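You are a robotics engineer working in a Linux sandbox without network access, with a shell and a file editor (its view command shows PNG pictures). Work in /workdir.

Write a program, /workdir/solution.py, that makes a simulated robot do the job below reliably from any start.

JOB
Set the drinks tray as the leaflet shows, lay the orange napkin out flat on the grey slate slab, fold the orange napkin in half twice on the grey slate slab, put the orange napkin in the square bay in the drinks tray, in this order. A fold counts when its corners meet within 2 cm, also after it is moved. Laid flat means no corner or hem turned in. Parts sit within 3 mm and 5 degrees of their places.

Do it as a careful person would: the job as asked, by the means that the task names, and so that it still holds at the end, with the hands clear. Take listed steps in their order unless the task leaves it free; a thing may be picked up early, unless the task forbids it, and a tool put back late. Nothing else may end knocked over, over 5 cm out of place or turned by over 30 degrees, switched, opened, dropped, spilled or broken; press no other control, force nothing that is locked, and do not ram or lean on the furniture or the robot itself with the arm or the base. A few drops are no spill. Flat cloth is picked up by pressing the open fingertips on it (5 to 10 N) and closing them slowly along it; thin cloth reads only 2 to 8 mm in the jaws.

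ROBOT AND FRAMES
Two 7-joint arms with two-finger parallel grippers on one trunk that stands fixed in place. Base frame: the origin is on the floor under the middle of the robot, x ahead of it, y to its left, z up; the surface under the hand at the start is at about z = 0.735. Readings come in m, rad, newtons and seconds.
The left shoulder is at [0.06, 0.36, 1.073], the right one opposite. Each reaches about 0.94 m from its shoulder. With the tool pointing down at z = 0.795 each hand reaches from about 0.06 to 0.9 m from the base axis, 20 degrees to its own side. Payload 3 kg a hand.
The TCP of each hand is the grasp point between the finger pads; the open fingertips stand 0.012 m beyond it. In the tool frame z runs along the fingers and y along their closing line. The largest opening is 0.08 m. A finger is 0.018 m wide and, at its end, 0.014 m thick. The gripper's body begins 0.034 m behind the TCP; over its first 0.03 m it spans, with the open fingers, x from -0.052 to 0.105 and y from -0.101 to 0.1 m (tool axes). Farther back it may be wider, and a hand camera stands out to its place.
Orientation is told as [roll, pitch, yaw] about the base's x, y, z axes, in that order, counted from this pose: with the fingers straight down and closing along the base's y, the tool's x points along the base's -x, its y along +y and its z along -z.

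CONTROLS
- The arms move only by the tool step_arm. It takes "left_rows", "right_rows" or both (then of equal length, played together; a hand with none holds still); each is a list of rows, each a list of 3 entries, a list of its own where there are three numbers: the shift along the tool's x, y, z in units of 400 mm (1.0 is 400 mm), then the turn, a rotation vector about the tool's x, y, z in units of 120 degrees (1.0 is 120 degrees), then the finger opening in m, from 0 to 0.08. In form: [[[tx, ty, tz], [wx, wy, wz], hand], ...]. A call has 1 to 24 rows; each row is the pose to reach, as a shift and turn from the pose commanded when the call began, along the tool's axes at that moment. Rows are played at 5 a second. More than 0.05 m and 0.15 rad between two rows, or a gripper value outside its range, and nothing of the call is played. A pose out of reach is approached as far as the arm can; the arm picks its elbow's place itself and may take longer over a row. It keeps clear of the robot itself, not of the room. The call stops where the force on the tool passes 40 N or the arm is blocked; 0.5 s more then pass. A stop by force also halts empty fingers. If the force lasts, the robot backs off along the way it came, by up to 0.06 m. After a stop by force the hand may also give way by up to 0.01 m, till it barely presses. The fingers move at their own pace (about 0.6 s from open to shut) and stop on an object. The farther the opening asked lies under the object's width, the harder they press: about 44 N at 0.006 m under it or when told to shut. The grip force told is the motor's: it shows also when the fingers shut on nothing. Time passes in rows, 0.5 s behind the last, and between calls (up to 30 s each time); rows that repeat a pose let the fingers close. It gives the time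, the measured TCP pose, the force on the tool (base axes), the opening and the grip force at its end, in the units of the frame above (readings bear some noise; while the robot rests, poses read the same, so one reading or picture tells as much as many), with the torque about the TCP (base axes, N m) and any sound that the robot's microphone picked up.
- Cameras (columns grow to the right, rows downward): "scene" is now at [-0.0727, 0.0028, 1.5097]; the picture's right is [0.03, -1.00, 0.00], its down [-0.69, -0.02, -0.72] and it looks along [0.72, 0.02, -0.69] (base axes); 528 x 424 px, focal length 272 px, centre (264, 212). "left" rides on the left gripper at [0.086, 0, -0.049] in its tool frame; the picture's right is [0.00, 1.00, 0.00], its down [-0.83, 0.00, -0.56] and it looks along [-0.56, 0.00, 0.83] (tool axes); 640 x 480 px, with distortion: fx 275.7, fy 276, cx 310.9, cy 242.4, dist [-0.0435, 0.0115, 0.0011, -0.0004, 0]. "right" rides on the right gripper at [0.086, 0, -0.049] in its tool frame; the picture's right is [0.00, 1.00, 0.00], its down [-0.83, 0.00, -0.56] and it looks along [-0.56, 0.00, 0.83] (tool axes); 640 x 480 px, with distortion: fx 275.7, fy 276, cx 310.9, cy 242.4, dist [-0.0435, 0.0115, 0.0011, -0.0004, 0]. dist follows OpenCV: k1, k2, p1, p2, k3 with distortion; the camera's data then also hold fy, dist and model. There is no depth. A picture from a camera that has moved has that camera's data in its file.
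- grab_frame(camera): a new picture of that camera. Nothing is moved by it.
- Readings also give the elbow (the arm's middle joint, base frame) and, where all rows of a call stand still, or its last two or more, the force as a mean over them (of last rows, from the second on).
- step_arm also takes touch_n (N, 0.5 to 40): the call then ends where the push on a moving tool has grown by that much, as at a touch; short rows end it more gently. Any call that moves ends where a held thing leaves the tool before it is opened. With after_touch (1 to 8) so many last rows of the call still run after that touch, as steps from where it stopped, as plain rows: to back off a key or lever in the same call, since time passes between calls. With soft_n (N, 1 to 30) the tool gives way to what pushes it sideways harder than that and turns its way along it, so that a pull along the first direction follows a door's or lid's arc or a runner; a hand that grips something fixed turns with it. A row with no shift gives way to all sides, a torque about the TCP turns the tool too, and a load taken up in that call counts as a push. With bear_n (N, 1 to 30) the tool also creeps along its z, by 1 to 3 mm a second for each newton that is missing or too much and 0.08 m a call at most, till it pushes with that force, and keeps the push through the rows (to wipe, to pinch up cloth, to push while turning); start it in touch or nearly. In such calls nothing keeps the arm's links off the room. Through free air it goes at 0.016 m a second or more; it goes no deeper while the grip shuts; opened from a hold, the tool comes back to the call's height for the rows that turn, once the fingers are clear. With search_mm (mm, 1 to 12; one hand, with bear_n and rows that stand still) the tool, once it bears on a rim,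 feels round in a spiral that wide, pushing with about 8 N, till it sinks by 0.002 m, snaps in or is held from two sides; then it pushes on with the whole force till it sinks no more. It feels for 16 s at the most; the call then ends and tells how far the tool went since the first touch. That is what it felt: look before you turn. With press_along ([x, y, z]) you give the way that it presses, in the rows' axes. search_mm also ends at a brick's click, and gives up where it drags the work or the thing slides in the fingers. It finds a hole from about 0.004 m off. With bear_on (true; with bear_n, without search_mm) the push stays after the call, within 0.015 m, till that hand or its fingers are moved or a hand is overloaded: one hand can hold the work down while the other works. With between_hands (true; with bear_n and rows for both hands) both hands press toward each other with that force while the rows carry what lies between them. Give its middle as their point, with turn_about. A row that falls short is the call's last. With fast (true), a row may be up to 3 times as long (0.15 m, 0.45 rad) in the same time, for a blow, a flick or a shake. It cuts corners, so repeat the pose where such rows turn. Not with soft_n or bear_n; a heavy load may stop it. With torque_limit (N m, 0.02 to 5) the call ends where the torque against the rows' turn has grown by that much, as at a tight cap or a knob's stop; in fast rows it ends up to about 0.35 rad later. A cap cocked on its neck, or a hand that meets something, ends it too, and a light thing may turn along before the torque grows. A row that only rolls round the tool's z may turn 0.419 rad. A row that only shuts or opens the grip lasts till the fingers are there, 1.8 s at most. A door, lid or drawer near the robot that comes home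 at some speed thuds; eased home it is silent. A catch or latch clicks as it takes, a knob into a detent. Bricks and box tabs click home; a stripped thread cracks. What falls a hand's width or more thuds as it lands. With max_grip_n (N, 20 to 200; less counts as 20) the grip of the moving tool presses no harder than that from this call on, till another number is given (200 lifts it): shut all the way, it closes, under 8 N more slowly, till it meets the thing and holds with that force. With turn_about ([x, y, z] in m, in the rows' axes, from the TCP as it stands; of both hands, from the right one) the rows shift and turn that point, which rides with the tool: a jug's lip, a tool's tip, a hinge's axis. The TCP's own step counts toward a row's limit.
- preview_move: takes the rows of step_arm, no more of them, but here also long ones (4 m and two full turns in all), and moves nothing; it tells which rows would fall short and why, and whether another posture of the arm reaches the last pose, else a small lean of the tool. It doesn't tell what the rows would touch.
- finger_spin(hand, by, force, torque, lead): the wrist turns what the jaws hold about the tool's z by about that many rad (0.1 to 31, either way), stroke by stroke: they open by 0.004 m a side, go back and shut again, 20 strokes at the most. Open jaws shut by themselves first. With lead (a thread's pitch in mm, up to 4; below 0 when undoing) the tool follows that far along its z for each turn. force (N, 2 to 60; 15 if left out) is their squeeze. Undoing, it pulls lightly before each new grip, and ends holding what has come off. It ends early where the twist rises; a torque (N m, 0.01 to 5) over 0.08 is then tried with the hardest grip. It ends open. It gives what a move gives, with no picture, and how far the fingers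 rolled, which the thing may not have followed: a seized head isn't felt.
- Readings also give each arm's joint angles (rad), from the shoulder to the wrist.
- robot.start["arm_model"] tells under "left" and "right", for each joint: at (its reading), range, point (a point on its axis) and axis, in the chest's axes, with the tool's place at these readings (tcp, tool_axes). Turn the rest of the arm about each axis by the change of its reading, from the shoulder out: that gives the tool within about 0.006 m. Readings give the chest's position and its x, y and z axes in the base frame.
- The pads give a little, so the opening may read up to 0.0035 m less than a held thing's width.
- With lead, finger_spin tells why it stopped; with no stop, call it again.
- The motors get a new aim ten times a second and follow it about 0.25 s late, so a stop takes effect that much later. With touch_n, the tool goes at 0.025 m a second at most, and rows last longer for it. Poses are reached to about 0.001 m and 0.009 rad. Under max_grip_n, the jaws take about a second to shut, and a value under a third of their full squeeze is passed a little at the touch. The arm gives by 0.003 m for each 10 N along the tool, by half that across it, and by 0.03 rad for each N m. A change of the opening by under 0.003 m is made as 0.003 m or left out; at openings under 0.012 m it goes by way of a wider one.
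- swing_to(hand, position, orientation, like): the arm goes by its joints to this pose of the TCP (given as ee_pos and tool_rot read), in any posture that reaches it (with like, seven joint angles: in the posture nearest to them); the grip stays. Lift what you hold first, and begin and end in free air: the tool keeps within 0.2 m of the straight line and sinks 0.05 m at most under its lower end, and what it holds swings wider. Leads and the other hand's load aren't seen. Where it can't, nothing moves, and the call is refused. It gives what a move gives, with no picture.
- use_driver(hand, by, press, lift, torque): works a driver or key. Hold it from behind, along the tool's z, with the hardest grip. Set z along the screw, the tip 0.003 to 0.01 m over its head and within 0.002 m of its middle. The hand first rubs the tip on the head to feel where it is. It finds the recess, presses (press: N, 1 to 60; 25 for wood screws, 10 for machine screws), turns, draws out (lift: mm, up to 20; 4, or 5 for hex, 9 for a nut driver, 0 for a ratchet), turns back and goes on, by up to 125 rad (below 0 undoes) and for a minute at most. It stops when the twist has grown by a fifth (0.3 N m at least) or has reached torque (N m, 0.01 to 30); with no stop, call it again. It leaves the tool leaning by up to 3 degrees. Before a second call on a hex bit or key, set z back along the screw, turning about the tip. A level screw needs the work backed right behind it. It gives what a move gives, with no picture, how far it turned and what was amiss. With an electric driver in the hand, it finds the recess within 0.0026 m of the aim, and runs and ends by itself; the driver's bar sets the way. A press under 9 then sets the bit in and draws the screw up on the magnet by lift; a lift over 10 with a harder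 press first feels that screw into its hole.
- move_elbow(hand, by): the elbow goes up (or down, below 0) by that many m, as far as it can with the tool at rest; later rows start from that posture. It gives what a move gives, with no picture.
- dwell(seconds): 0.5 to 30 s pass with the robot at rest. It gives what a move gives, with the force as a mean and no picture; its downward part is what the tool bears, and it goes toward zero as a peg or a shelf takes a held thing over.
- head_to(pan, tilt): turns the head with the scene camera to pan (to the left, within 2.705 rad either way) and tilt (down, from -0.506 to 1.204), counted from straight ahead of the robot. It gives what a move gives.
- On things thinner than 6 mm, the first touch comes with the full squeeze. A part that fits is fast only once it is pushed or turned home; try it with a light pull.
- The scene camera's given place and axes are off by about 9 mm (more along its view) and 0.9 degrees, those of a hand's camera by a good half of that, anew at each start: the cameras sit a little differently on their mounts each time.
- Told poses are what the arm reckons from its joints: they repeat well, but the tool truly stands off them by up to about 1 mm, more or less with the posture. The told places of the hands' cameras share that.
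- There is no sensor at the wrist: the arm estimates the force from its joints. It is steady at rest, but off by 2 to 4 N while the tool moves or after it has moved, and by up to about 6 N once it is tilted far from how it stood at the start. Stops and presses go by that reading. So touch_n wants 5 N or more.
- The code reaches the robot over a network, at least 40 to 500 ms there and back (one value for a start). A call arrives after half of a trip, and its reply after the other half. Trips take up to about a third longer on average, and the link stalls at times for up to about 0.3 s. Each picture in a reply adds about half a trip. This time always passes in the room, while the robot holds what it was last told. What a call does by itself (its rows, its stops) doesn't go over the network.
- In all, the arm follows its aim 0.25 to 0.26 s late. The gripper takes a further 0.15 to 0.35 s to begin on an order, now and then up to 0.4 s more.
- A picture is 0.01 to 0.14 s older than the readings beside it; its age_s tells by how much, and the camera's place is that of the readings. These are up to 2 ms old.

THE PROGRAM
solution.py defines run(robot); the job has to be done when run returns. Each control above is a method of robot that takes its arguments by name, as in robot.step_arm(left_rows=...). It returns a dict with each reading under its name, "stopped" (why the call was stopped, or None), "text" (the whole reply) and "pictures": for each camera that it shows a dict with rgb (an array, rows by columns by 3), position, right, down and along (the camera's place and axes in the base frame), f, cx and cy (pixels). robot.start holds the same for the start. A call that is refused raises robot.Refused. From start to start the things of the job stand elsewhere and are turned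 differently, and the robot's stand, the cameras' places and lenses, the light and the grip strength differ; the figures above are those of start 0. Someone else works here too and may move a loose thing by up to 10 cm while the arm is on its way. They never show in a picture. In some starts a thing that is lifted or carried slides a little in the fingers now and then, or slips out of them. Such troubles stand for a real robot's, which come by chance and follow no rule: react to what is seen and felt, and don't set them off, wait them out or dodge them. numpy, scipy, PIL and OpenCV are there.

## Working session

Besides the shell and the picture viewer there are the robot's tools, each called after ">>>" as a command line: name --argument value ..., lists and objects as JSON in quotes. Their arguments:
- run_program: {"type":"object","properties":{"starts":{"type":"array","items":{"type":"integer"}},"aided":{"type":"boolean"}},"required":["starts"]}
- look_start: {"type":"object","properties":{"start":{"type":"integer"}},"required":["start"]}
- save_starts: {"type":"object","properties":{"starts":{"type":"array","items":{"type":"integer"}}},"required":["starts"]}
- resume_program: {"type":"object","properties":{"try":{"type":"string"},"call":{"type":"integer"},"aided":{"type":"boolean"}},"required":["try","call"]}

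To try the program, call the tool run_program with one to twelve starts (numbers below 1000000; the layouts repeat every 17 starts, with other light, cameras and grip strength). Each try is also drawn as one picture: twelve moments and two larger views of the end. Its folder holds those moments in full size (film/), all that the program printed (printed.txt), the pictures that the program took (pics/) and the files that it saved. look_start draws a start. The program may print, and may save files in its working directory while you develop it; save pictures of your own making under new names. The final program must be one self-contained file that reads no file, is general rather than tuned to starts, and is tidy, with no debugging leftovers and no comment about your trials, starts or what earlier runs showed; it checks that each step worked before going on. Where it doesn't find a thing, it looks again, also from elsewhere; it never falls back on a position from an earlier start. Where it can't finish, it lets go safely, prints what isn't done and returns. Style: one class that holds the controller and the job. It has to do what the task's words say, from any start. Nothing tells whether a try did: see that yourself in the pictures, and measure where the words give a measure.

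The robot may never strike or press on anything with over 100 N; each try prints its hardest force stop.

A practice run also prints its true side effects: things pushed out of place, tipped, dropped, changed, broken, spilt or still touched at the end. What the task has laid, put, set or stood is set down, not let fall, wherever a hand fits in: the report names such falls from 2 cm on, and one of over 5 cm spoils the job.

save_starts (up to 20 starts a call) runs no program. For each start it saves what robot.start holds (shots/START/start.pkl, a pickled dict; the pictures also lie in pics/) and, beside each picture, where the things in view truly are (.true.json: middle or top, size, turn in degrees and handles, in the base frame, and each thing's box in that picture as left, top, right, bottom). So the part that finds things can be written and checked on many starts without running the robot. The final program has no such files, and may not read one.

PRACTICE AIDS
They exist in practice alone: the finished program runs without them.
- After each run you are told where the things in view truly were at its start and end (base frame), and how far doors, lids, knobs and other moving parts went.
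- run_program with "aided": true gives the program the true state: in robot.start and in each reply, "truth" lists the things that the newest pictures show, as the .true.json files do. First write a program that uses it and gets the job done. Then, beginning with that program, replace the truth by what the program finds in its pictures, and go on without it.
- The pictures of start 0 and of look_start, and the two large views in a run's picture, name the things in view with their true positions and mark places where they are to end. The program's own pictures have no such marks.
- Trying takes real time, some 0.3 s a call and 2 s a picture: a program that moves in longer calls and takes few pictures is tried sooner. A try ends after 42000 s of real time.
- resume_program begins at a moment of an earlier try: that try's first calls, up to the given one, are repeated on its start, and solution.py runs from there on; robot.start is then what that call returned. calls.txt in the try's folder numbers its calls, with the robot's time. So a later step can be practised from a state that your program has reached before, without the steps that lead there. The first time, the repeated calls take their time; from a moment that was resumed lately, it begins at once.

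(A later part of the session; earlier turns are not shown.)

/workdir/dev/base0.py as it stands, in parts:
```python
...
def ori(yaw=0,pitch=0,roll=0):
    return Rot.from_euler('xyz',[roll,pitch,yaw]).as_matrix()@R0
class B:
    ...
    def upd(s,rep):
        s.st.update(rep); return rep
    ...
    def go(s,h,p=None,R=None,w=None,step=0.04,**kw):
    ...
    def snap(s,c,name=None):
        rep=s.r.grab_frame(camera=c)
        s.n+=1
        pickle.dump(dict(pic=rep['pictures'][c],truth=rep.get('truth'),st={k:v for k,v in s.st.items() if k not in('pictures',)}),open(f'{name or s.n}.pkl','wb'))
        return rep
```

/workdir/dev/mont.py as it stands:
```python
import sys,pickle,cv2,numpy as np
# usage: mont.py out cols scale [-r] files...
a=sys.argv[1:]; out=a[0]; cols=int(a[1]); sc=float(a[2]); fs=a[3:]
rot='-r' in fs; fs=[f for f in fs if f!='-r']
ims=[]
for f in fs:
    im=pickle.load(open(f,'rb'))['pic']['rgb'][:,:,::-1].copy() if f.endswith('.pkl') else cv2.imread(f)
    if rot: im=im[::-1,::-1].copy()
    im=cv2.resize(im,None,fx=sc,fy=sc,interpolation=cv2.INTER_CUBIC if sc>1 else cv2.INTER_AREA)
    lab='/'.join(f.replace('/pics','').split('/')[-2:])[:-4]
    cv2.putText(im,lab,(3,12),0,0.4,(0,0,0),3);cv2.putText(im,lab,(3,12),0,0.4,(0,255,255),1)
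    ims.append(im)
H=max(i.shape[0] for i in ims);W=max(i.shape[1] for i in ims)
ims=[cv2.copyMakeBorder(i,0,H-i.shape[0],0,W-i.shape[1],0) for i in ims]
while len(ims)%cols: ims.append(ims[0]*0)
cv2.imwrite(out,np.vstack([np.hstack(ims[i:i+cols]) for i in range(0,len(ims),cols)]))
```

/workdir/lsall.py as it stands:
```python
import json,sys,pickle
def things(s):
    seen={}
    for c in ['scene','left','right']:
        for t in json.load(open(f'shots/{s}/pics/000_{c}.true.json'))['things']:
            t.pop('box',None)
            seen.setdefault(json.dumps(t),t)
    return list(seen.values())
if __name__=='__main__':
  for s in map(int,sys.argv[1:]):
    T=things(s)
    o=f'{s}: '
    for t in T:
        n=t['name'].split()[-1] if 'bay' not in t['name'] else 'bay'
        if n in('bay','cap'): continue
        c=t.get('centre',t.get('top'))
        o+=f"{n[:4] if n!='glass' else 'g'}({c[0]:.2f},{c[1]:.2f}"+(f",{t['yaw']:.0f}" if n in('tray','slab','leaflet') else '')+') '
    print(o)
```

View /workdir/v/a.png

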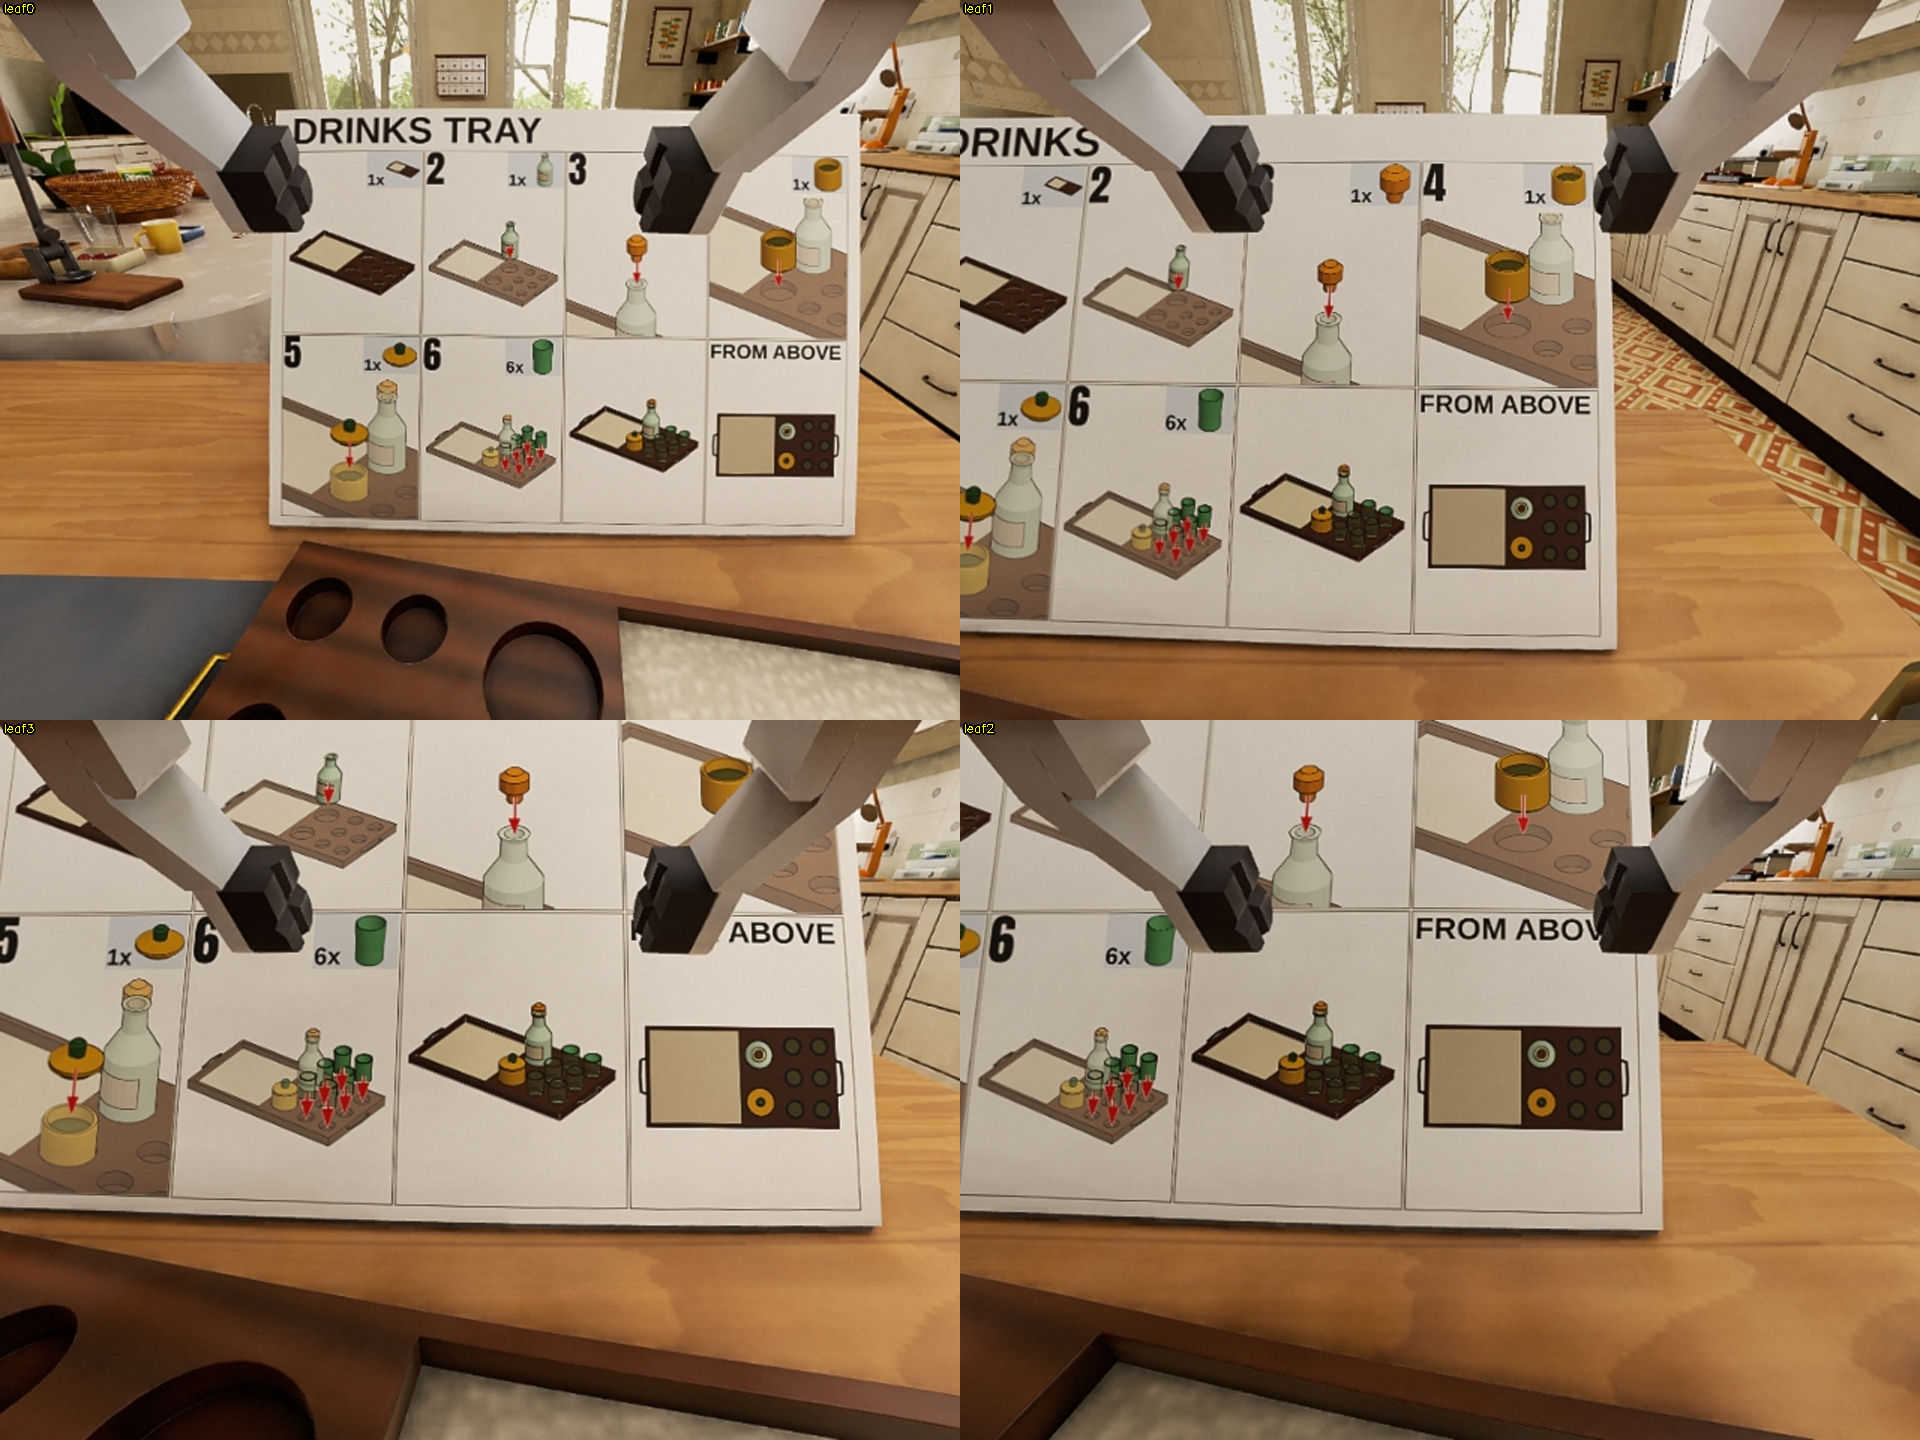

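View /workdir/v/b.png

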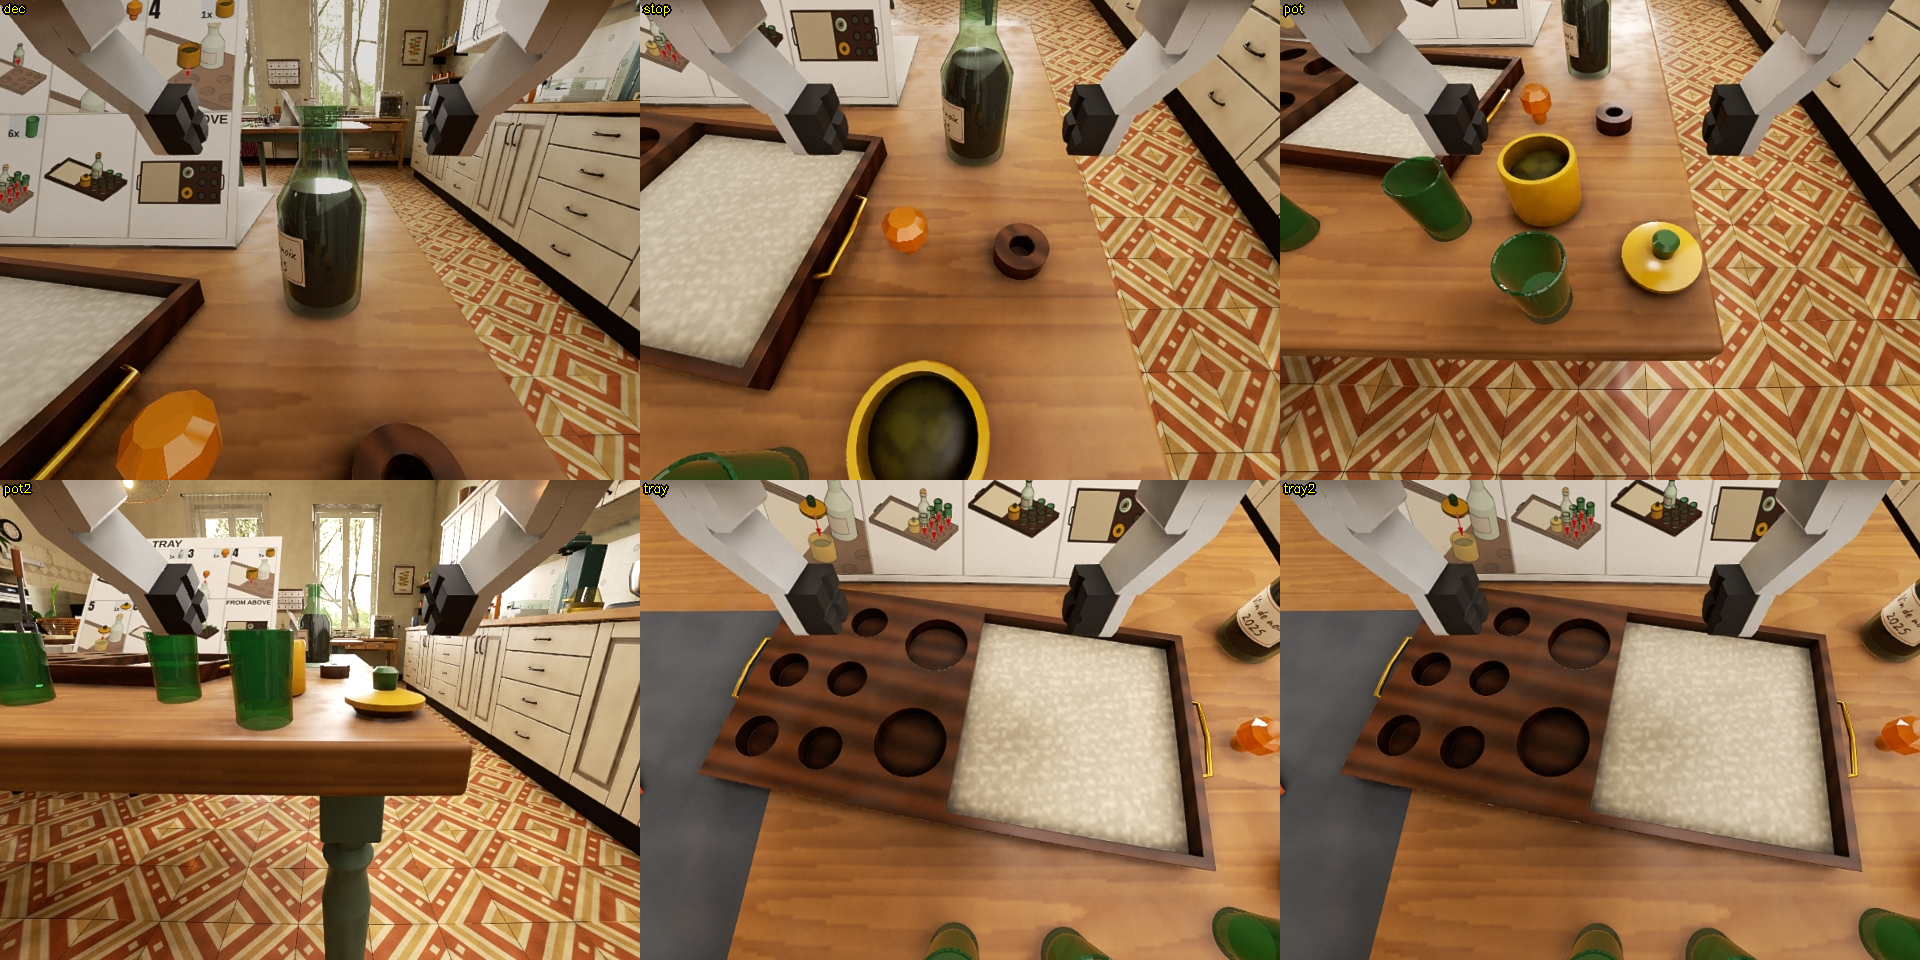

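```bash
cd /workdir
cat dev/base0.py > solution.py; cat >> solution.py <<'E'
def nap(rep):
    return [t for t in rep['truth'] if 'napkin' in t['name']][0]
def run(robot):
    b=B(robot)
    def log(m,h='left'):
        print(m,b.st['time_s'],round(time.time()-t0,1),b.st[h+'_ee_pos'],b.st[h+'_tool_rot'],b.st[h+'_ft_force'],b.st[h+'_width'],b.st[h+'_grasp_force'],b.st['stopped'])
    t0=time.time()
    b.go('right',[0.45,-0.12,1.0],ori(1.57,-0.9)); log('r','right')
    b.go('left',[0.45,0.10,0.95],ori(0,0)); b.snap('right','hand0'); log('h0')
    b.go('left',[0.45,0.10,0.95],ori(-1.57,0)); b.snap('right','hand1'); log('h1')
    b.go('left',[0.45,0.10,0.95],ori(-3.14,0)); b.snap('right','hand2'); log('h2')
    b.go('left',[0.74,0.34,0.88],ori(-3.14,0.6)); b.snap('left','n0'); log('n0')
    b.go('left',[0.74,0.34,0.80],ori(-3.14,0.6)); b.snap('left','n1'); log('n1')
    b.go('right',[0.55,0.02,0.95],ori(1.3,-0.7)); log('r','right')
    N=nap(robot.start); c=np.array(N['own_corners'][3]); m=np.array(N['centre'])
    d=(m-c)[:2]; d/=np.linalg.norm(d); p=c[:2]+0.025*d
    yaw=np.arctan2(d[1],d[0])
    print(yaw)
    b.go('left',[*p,0.85],ori(-2,0),w=0.04)
    b.go('left',[*p,0.775],ori(yaw,0),w=0.04); b.snap('left','n2'); log('above')
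    b.go('left',[*p,0.735],ori(yaw,0),step=0.005,touch_n=6); log('touch')
    rep=b.upd(robot.step_arm(left_rows=[[[0,0,0],[0,0,0],w] for w in [0.04,0.04,0.035,0.03,0.025,0.02,0.015,0.01,0.005,0,0]],bear_n=7)); log('pinch'); b.w['left']=0
    print(rep['text'][-400:])
    b.snap('left','n3')
    b.go('left',[*p,0.85]); log('lift'); b.snap('left','n4');print(nap(b.snap('right','n5')))
    b.go('left',[0.66,0.33,1.2],step=0.025); log('lift'); b.snap('left','n6');print(nap(b.snap('right','n7'))); b.snap('scene','n8')
    robot.dwell(seconds=2);print(nap(b.snap('right','n9')))
E
```

```text
(no output)
```

>>> run_program --starts '[0]' --aided true

```text
start 0: the program ran to its end; ended at 41 s after 27 calls; force stops 0; side effects: orange napkin is still touched; picture: runs/004_start0/film.png
truly, at the start (base frame, m): walnut drinks tray middle [0.782, -0.018, 0.746], turned 80.0 degrees; walnut wine decanter middle [0.858, -0.311, 0.799], turned -165.0 degrees; amber glass stopper middle [0.745, -0.262, 0.753], turned -100.0 degrees; green liqueur glass middle [0.532, -0.031, 0.762], turned 97.0 degrees; green liqueur glass middle [0.566, 0.134, 0.762], turned 172.0 degrees; green liqueur glass middle [0.595, -0.088, 0.762], turned -99.0 degrees; green liqueur glass middle [0.598, -0.011, 0.762], turned 92.0 degrees; green liqueur glass middle [0.544, -0.296, 0.762], turned -6.0 degrees; green liqueur glass middle [0.606, -0.21, 0.762], turned -73.0 degrees; yellow olive pot middle [0.63, -0.286, 0.759], turned 2.0 degrees; yellow pot lid middle [0.574, -0.374, 0.75], turned -114.0 degrees; orange napkin middle [0.7, 0.343, 0.751], its own corners [[0.73, 0.403, 0.736], [0.717, 0.276, 0.736], [0.732, 0.311, 0.766], [0.619, 0.429, 0.736]],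 31% lying open; grey slate slab top [0.72, 0.313, 0.735], turned 0.0 degrees; square bay in the drinks tray top [0.765, -0.111, 0.743], turned 80.0 degrees; wooden stopper ring middle [0.738, -0.342, 0.743], turned -90.0 degrees
truly, at the end (base frame, m): walnut drinks tray middle [0.782, -0.018, 0.746], turned 80.0 degrees; walnut wine decanter middle [0.858, -0.311, 0.799], turned -165.0 degrees; amber glass stopper middle [0.745, -0.262, 0.753], turned -100.0 degrees; green liqueur glass middle [0.532, -0.031, 0.762], turned 97.0 degrees; green liqueur glass middle [0.566, 0.134, 0.762], turned 172.0 degrees; green liqueur glass middle [0.595, -0.088, 0.762], turned -99.0 degrees; green liqueur glass middle [0.598, -0.011, 0.762], turned 92.0 degrees; green liqueur glass middle [0.544, -0.296, 0.762], turned -6.0 degrees; green liqueur glass middle [0.606, -0.21, 0.762], turned -73.0 degrees; yellow olive pot middle [0.63, -0.286, 0.759], turned 2.0 degrees; yellow pot lid middle [0.574, -0.374, 0.75], turned -114.0 degrees; orange napkin middle [0.67, 0.319, 1.024], its own corners [[0.666, 0.331, 0.968], [0.69, 0.275, 0.858], [0.63, 0.391, 0.958], [0.649, 0.353, 1.193]], 15% lying open; grey slate slab top [0.72, 0.313, 0.735], turned 0.0 degrees; square bay in the drinks tray top [0.765, -0.111, 0.743], turned 80.0 degrees
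, 0.9509] [-0.002, 0.0, -1.574] [0.4, -1.0, 0.0] 0.08 0.0 None
h2 12.2 11.1 [0.4503, 0.0998, 0.95] [0.003, -0.002, -3.142] [-1.2, -1.4, -0.1] 0.08 0.0 None
n0 15.9 14.0 [0.739, 0.3402, 0.8812] [0.0, 0.598, -3.135] [2.7, -0.4, 0.2] 0.08 0.2 None
n1 18.2 18.1 [0.7401, 0.3416, 0.8002] [0.0, 0.604, 3.14] [2.7, -0.5, 0.1] 0.08 0.1 None
r 20.0 21.7 [0.55, 0.0198, 0.9495] [-0.001, -0.699, 1.3] [-3.0, -1.0, 1.7] 0.08 0.1 None
-0.8153293417512568
above 25.4 28.8 [0.6361, 0.4112, 0.7743] [0.002, 0.003, -0.817] [-0.1, -1.9, -0.3] 0.04 0.0 None
touch 27.7 31.7 [0.6366, 0.4099, 0.7488] [0.0, 0.003, -0.82] [-1.1, 0.6, 0.4] 0.04 0.1 stopped in row 7 (left hand): the force on the tool changed by as much as was asked; the commanded pose now lies on the row's line, as far along as the tool got
pinch 31.7 41.6 [0.6369, 0.4111, 0.7487] [0.001, -0.001, -0.815] [-0.3, -0.2, 1.7] 0.0044 0.2 stopped in row 9 (left hand): the held thing left the tool; the commanded pose is now the measured one
 angles: [0.787, 0.262, -0.14, 2.169, 1.337, 0.44, -1.815]
right_elbow: [0.1809, -0.254, 1.3571]
left joints allow a turn about the tool's z of: [3.316, -3.665]
chest position: [-0.0001, -0.0001, 1.0729]
chest axes: [[1.0, 0.0, 0.0], [0.0, 1.0, 0.0], [0.0, 0.0, 1.0]]
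head pan, tilt: [0.03, 0.766]
stopped in row 9 (left hand): the held thing left the tool; the commanded pose is now the measured one
lift 33.2 46.3 [0.6362, 0.4104, 0.8492] [0.001, 0.0, -0.815] [1.3, -0.8, -1.3] 0.0018 43.9 None
{'name': 'orange napkin', 'centre': [0.691, 0.356, 0.761], 'corners': [[0.625, 0.433, 0.843], [0.592, 0.344, 0.774], [0.685, 0.26, 0.742], [0.776, 0.379, 0.736]], 'top_z': 0.847, 'own_corners': [[0.735, 0.411, 0.736], [0.715, 0.276, 0.736], [0.709, 0.327, 0.763], [0.625, 0.433, 0.843]], 'lies_open': 0.32}
lift 37.3 58.5 [0.6604, 0.3304, 1.2003] [0.001, -0.001, -0.815] [0.4, -1.0, -0.7] 0.0018 43.8 None
{'name': 'orange napkin', 'centre': [0.671, 0.32, 1.024], 'corners': [[0.638, 0.396, 0.958], [0.611, 0.277, 0.924], [0.722, 0.286, 0.899], [0.708, 0.376, 0.963]], 'top_z': 1.197, 'own_corners': [[0.668, 0.332, 0.967], [0.691, 0.273, 0.858], [0.638, 0.396, 0.958], [0.649, 0.353, 1.193]], 'lies_open': 0.14}
{'name': 'orange napkin', 'centre': [0.67, 0.319, 1.024], 'corners': [[0.631, 0.392, 0.958], [0.611, 0.274, 0.924], [0.721, 0.289, 0.898], [0.704, 0.377, 0.963]], 'top_z': 1.197, 'own_corners': [[0.667, 0.331, 0.968], [0.69, 0.275, 0.858], [0.631, 0.392, 0.958], [0.649, 0.353, 1.193]], 'lies_open': 0.15}
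```

```bash
cd /workdir/runs/004_start0; python3 ../../dev/mont.py ../../v/a.png 3 1 -r hand0.pkl hand1.pkl hand2.pkl n0.pkl n1.pkl n2.pkl n4.pkl n7.pkl n8.pkl
```

```text
(no output)
```

View /workdir/v/a.png

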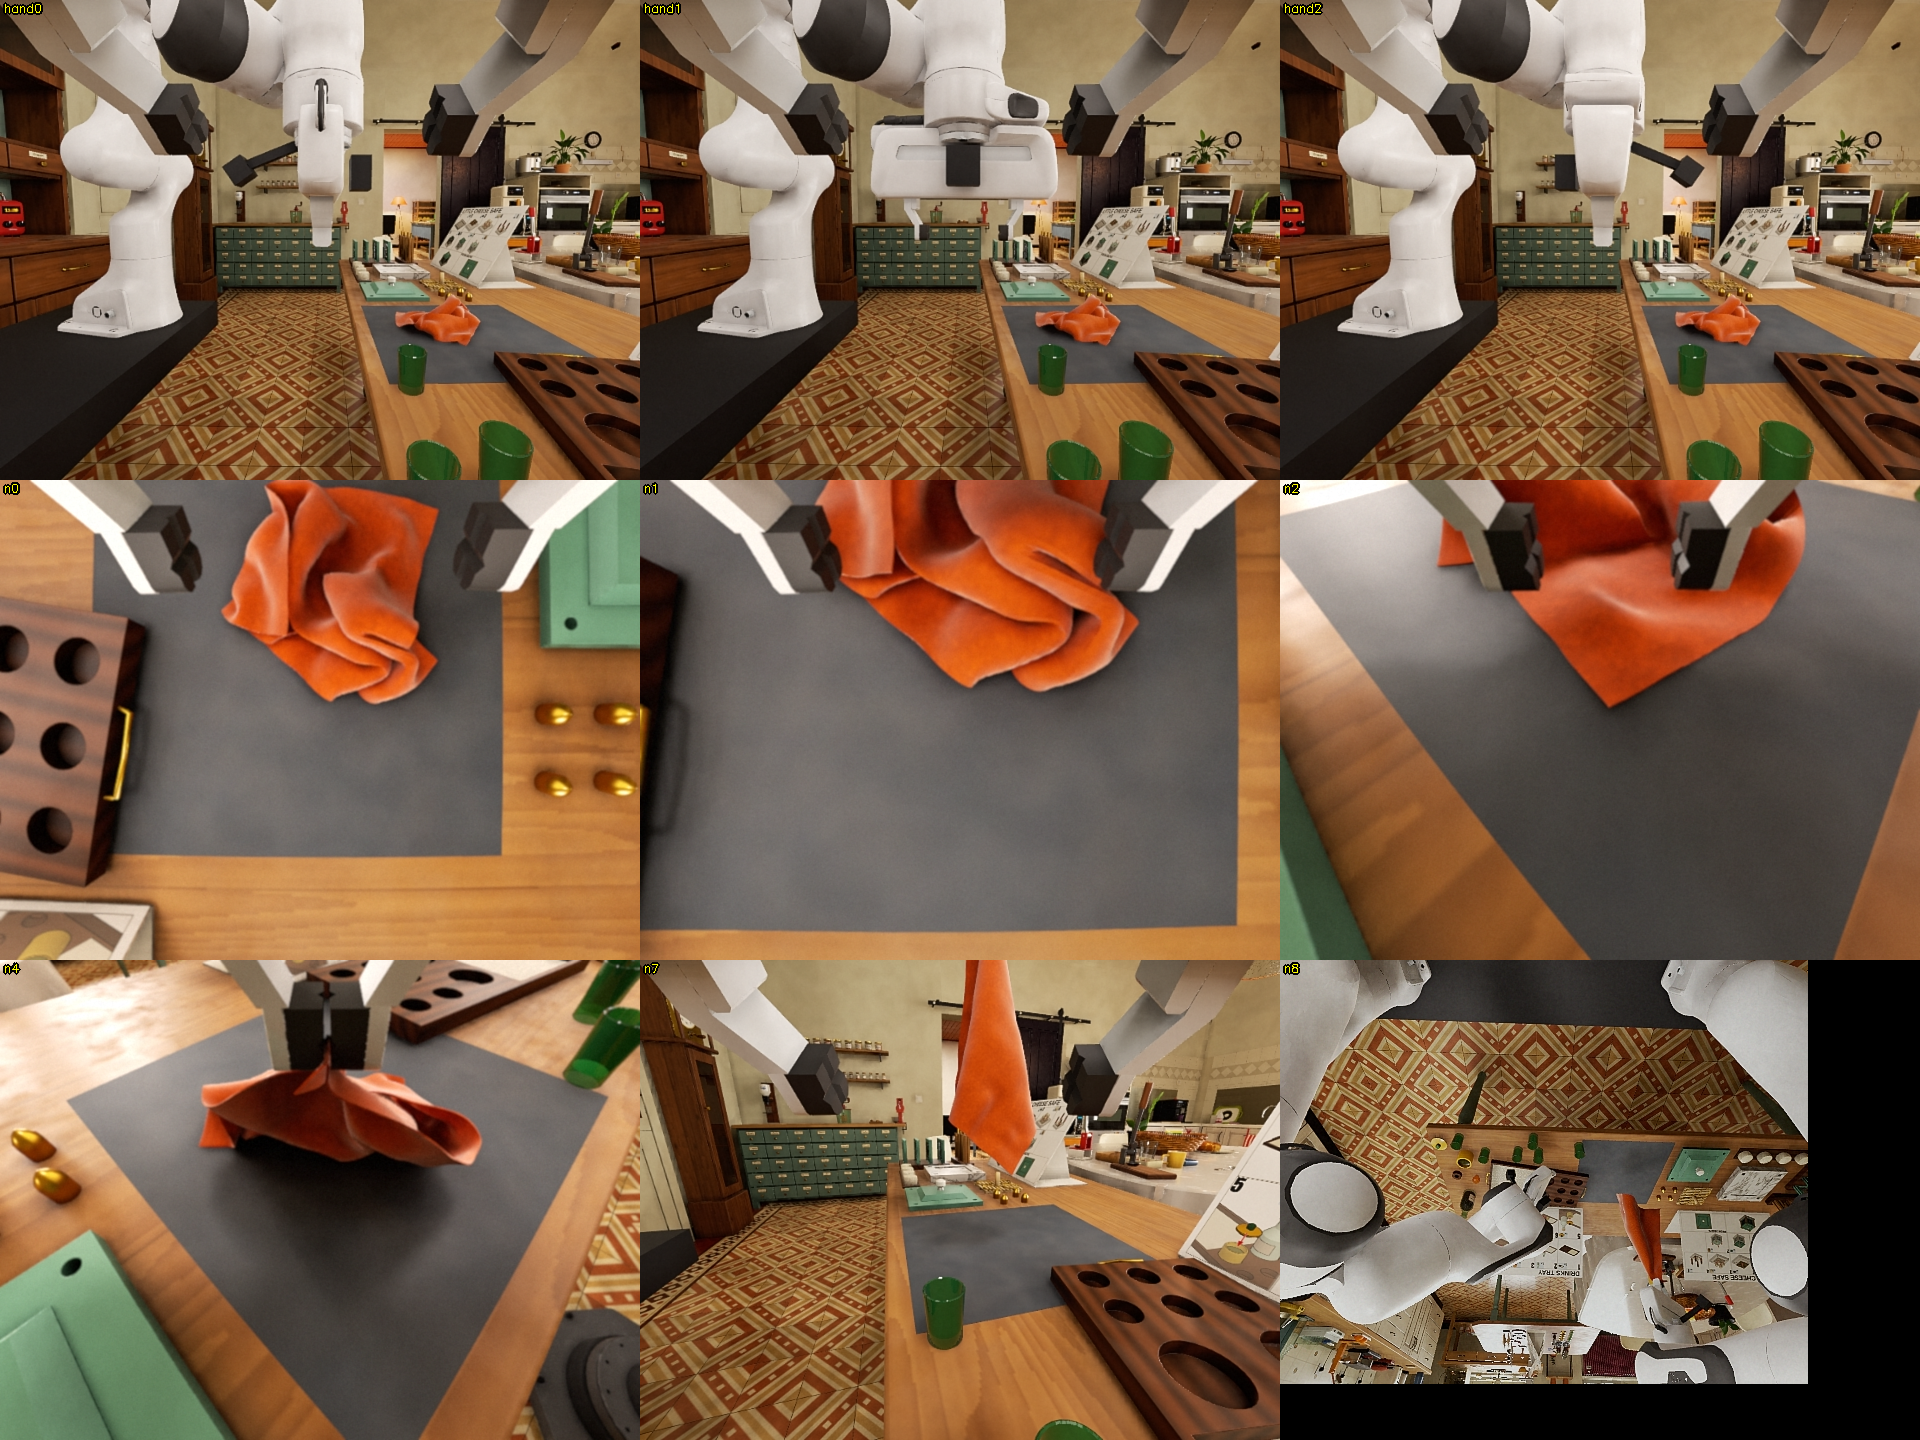

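```bash
cd /workdir
cat > dev/p0_head.py <<'E'
"""Set the drinks tray, then spread the napkin on the slab, fold it twice and put it in the tray's bay."""

import itertools

import cv2
import numpy as np
from scipy import ndimage
from scipy.optimize import least_squares
from scipy.spatial.transform import Rotation

HANDS = ("left", "right")
SIDE = {"left": 1.0, "right": -1.0}
UP = np.array([0.0, 0.0, 1.0])
FINGERS_DOWN = np.diag([-1.0, 1.0, -1.0])
TABLE = 0.735


def attitude(yaw=0.0, pitch=0.0, roll=0.0):
    """Tool axes (as columns) for angles counted from the fingers-down pose."""
    return Rotation.from_euler("xyz", [roll, pitch, yaw]).as_matrix() @ FINGERS_DOWN


def turn_between(a, b):
    return Rotation.from_matrix(a.T @ b).as_rotvec()


def turned(axes, rotvec):
    return axes @ Rotation.from_rotvec(rotvec).as_matrix()


def length(v):
    return np.linalg.norm(v, axis=-1)


def unit(v):
    v = np.asarray(v, float)
    return v / np.maximum(length(v), 1e-12)[..., None]


def heading(angle):
    return np.stack([np.cos(angle), np.sin(angle)], axis=-1)


def bearing(v):
    return np.arctan2(v[..., 1], v[..., 0])


def across(v):
    return np.stack([-v[..., 1], v[..., 0]], axis=-1)


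def wrap(angle, period=2 * np.pi):
    return (angle + period / 2) % period - period / 2


def at(xy, z):
    """Points of the plan view lifted to height z."""
    xy = np.asarray(xy, float)[..., :2]
    return np.concatenate([xy, np.broadcast_to(z, xy.shape[:-1])[..., None]], axis=-1)


E
cat > dev/p1_motion.py <<'E'
class DrinksTrayJob:
    def __init__(self, robot):
        self.robot = robot
        self.state = dict(robot.start)
        self.aim = {hand: self.pose(hand) for hand in HANDS}
        self.opening = {hand: 0.08 for hand in HANDS}
        chest = np.array(self.state["chest position"])
        self.shoulder = {hand: chest + self.state["arm_model"][hand]["point"][0] for hand in HANDS}

    # ------------------------------------------------------------------ motion

    def pose(self, hand):
        roll, pitch, yaw = self.state[hand + "_tool_rot"]
        return np.array(self.state[hand + "_ee_pos"]), attitude(yaw, pitch, roll)

    def width(self, hand):
        return self.state[hand + "_width"]

    def play(self, paths, **options):
        """Run equally long lists of (position, axes, opening), one a hand; gives the reason of a stop."""
        count = len(next(iter(paths.values())))
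        for first in range(0, count, 24):
            rows = {}
            for hand, path in paths.items():
                origin, axes = self.aim[hand]
                rows[hand + "_rows"] = [
                    [(axes.T @ (p - origin) / 0.4).tolist(), (turn_between(axes, r) / np.radians(120)).tolist(), float(w)]
                    for p, r, w in path[first:first + 24]]
            reply = self.robot.step_arm(**rows, **options)
            self.state.update(reply)
            for hand, path in paths.items():
                position, axes, self.opening[hand] = path[min(first + 24, count) - 1]
                measured = self.pose(hand)
                astray = length(measured[0] - position) > 0.003 or length(turn_between(measured[1], axes)) > 0.02
                self.aim[hand] = measured if reply["stopped"] or astray or "bear_n" in options else (position, axes)
            if reply["stopped"]:
                return reply["stopped"]
        return None

    @staticmethod
    def rows_needed(start, end, step, turn=0.13):
        return max(1, int(np.ceil(max(length(end[0] - start[0]) / step, length(turn_between(start[1], end[1])) / turn))))

    @staticmethod
    def line(start, end, count, opening):
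        rotvec = turn_between(start[1], end[1])
        return [(start[0] + (end[0] - start[0]) * s, turned(start[1], rotvec * s), opening)
                for s in np.arange(1, count + 1) / count]

    def through(self, hand, poses, opening=None, step=0.04, **options):
        """Move one hand along straight lines through the poses."""
        opening = self.opening[hand] if opening is None else opening
        path, last = [], self.aim[hand]
        for pose in poses:
            path += self.line(last, pose, self.rows_needed(last, pose, step), opening)
            last = pose
        return self.play({hand: path}, **options)

    def move(self, hand, position=None, axes=None, opening=None, step=0.04, **options):
        position = self.aim[hand][0] if position is None else np.asarray(position, float)
        axes = self.aim[hand][1] if axes is None else axes
        return self.through(hand, [(position, axes)], opening, step, **options)

    def together(self, routes, step=0.04, **options):
        """Move both hands in time with each other through as many poses each."""
        paths, last = {hand: [] for hand in routes}, dict(self.aim)
        for poses in zip(*routes.values()):
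            count = max(self.rows_needed(last[hand], pose, step) for hand, pose in zip(routes, poses))
            for hand, pose in zip(routes, poses):
                paths[hand] += self.line(last[hand], pose, count, self.opening[hand])
                last[hand] = pose
        return self.play(paths, **options)

    def fingers(self, hand, openings, **options):
        return self.play({hand: [(*self.aim[hand], w) for w in openings]}, **options)

E
cat > dev/xlib.py <<'E'

import pickle, time
class X(DrinksTrayJob):
    t0=time.time(); n=0
    def log(s,m,h='left'):
        print(m,s.state['time_s'],round(time.time()-s.t0,1),s.state[h+'_ee_pos'],np.round((s.pose(h)[0]-s.aim[h][0])*1000,1),s.state[h+'_tool_rot'],s.state[h+'_ft_force'],s.state[h+'_width'],s.state[h+'_grasp_force'],(s.state['stopped'] or '')[:70],[l for l in s.state['text'].split('\n') if 'reach' in l or 'sound' in l])
    def snap(s,c,name=''):
        rep=s.robot.grab_frame(camera=c)
        s.n+=1
        pickle.dump(dict(pic=rep['pictures'][c],cam=c,truth=rep.get('truth'),st={k:v for k,v in s.state.items() if k not in('pictures',)}),open(f'{s.n:03d}{name}.pkl','wb'))
        if 'truth' in rep: s.state['truth']=rep['truth']
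        return rep
    def nap(s):
        return [t for t in s.state['truth'] if 'napkin' in t['name']][0]
    def corners(s): return np.array(s.nap()['own_corners'])
    def yawto(s,h,p,yaw,pitch=0,opening=None,step=0.04):
        p0,R=s.aim[h]; e=Rotation.from_matrix(R@FINGERS_DOWN).as_euler('xyz')
        mid=lambda q: bearing(q-s.shoulder[h])-SIDE[h]*0.785
        p=np.array(p,float)
        y0=mid(p0)+wrap(e[2]-mid(p0)); y1=mid(p)+wrap(yaw-mid(p))
        return s.through(h,[(p0+(p-p0)*k,attitude(y0+(y1-y0)*k,e[1]+(pitch-e[1])*k,e[0]*(1-k))) for k in (1/3,2/3,1)],opening,step)
    def xpinch(s,h,xy,yaw,pitch=0,w=0.04,force=7,z0=0.765):
        s.yawto(h,at(xy,0.82),yaw,pitch,w); s.move(h,at(xy,z0))
        s.move(h,at(xy,0.735),step=0.005,touch_n=6); s.log('touch',h)
        s.fingers(h,[w,w]+list(np.arange(w-0.005,0.004,-0.005))+[0,0],bear_n=force)
        s.fingers(h,[0]); s.log('pinch',h)
E
cat > dev/build.sh <<'E'
#!/bin/bash
cd /workdir
if [ -z "$1" ]; then cat dev/p[0-9]*.py dev/tail.py > solution.py; else cat dev/p[0-9]*.py dev/xlib.py dev/$1 > solution.py; fi
python3 -c "import ast;ast.parse(open('solution.py').read())"
E
chmod +x dev/build.sh
cat > dev/x1.py <<'E'
def run(robot):
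    s=X(robot); h='left'
    slab=np.array([0.72,0.313])
    C=s.corners(); m=np.array(s.nap()['centre'])
    d=unit((m-C[3])[:2]); yaw=bearing(d)
    s.move('right',[0.5,-0.2,1.05])
    s.xpinch(h,C[3][:2]+0.025*d,wrap(yaw+0.785,np.pi)-0.785)
    s.move(h,at(slab+[0.1,-0.05],1.10),step=0.03); s.log('up')
    s.yawto('right',[0.62,0.10,1.02],0.9,-0.25);s.log('r','right')
    u=unit([-1,0.8])
    for k,tw in enumerate([0,1.57,-1.57]):
        s.yawto(h,at(slab-0.13*u,1.10),bearing(-u)+tw)
        s.fingers(h,[0]*4)
        s.snap('right','hang'); print(s.corners())
        s.through(h,[(at(slab-0.13*u,1.07),s.aim[h][1]),(at(slab+0.19*u,0.77),s.aim[h][1])],step=0.03); s.log('laid')
        s.snap('right','laid'); print(s.corners(),s.nap()['lies_open'])
    s.move(h,at(slab+0.19*u,0.753)); s.fingers(h,[0.04]); s.move(h,at(slab+0.19*u,0.85))
    s.move('right',[0.5,-0.2,1.05],attitude())
    s.yawto(h,at(slab+[0.05,0],0.98),0,0.35,0.08); s.snap(h,'top'); s.log('top')
E
dev/build.sh x1.py
```

```text
(no output)
```

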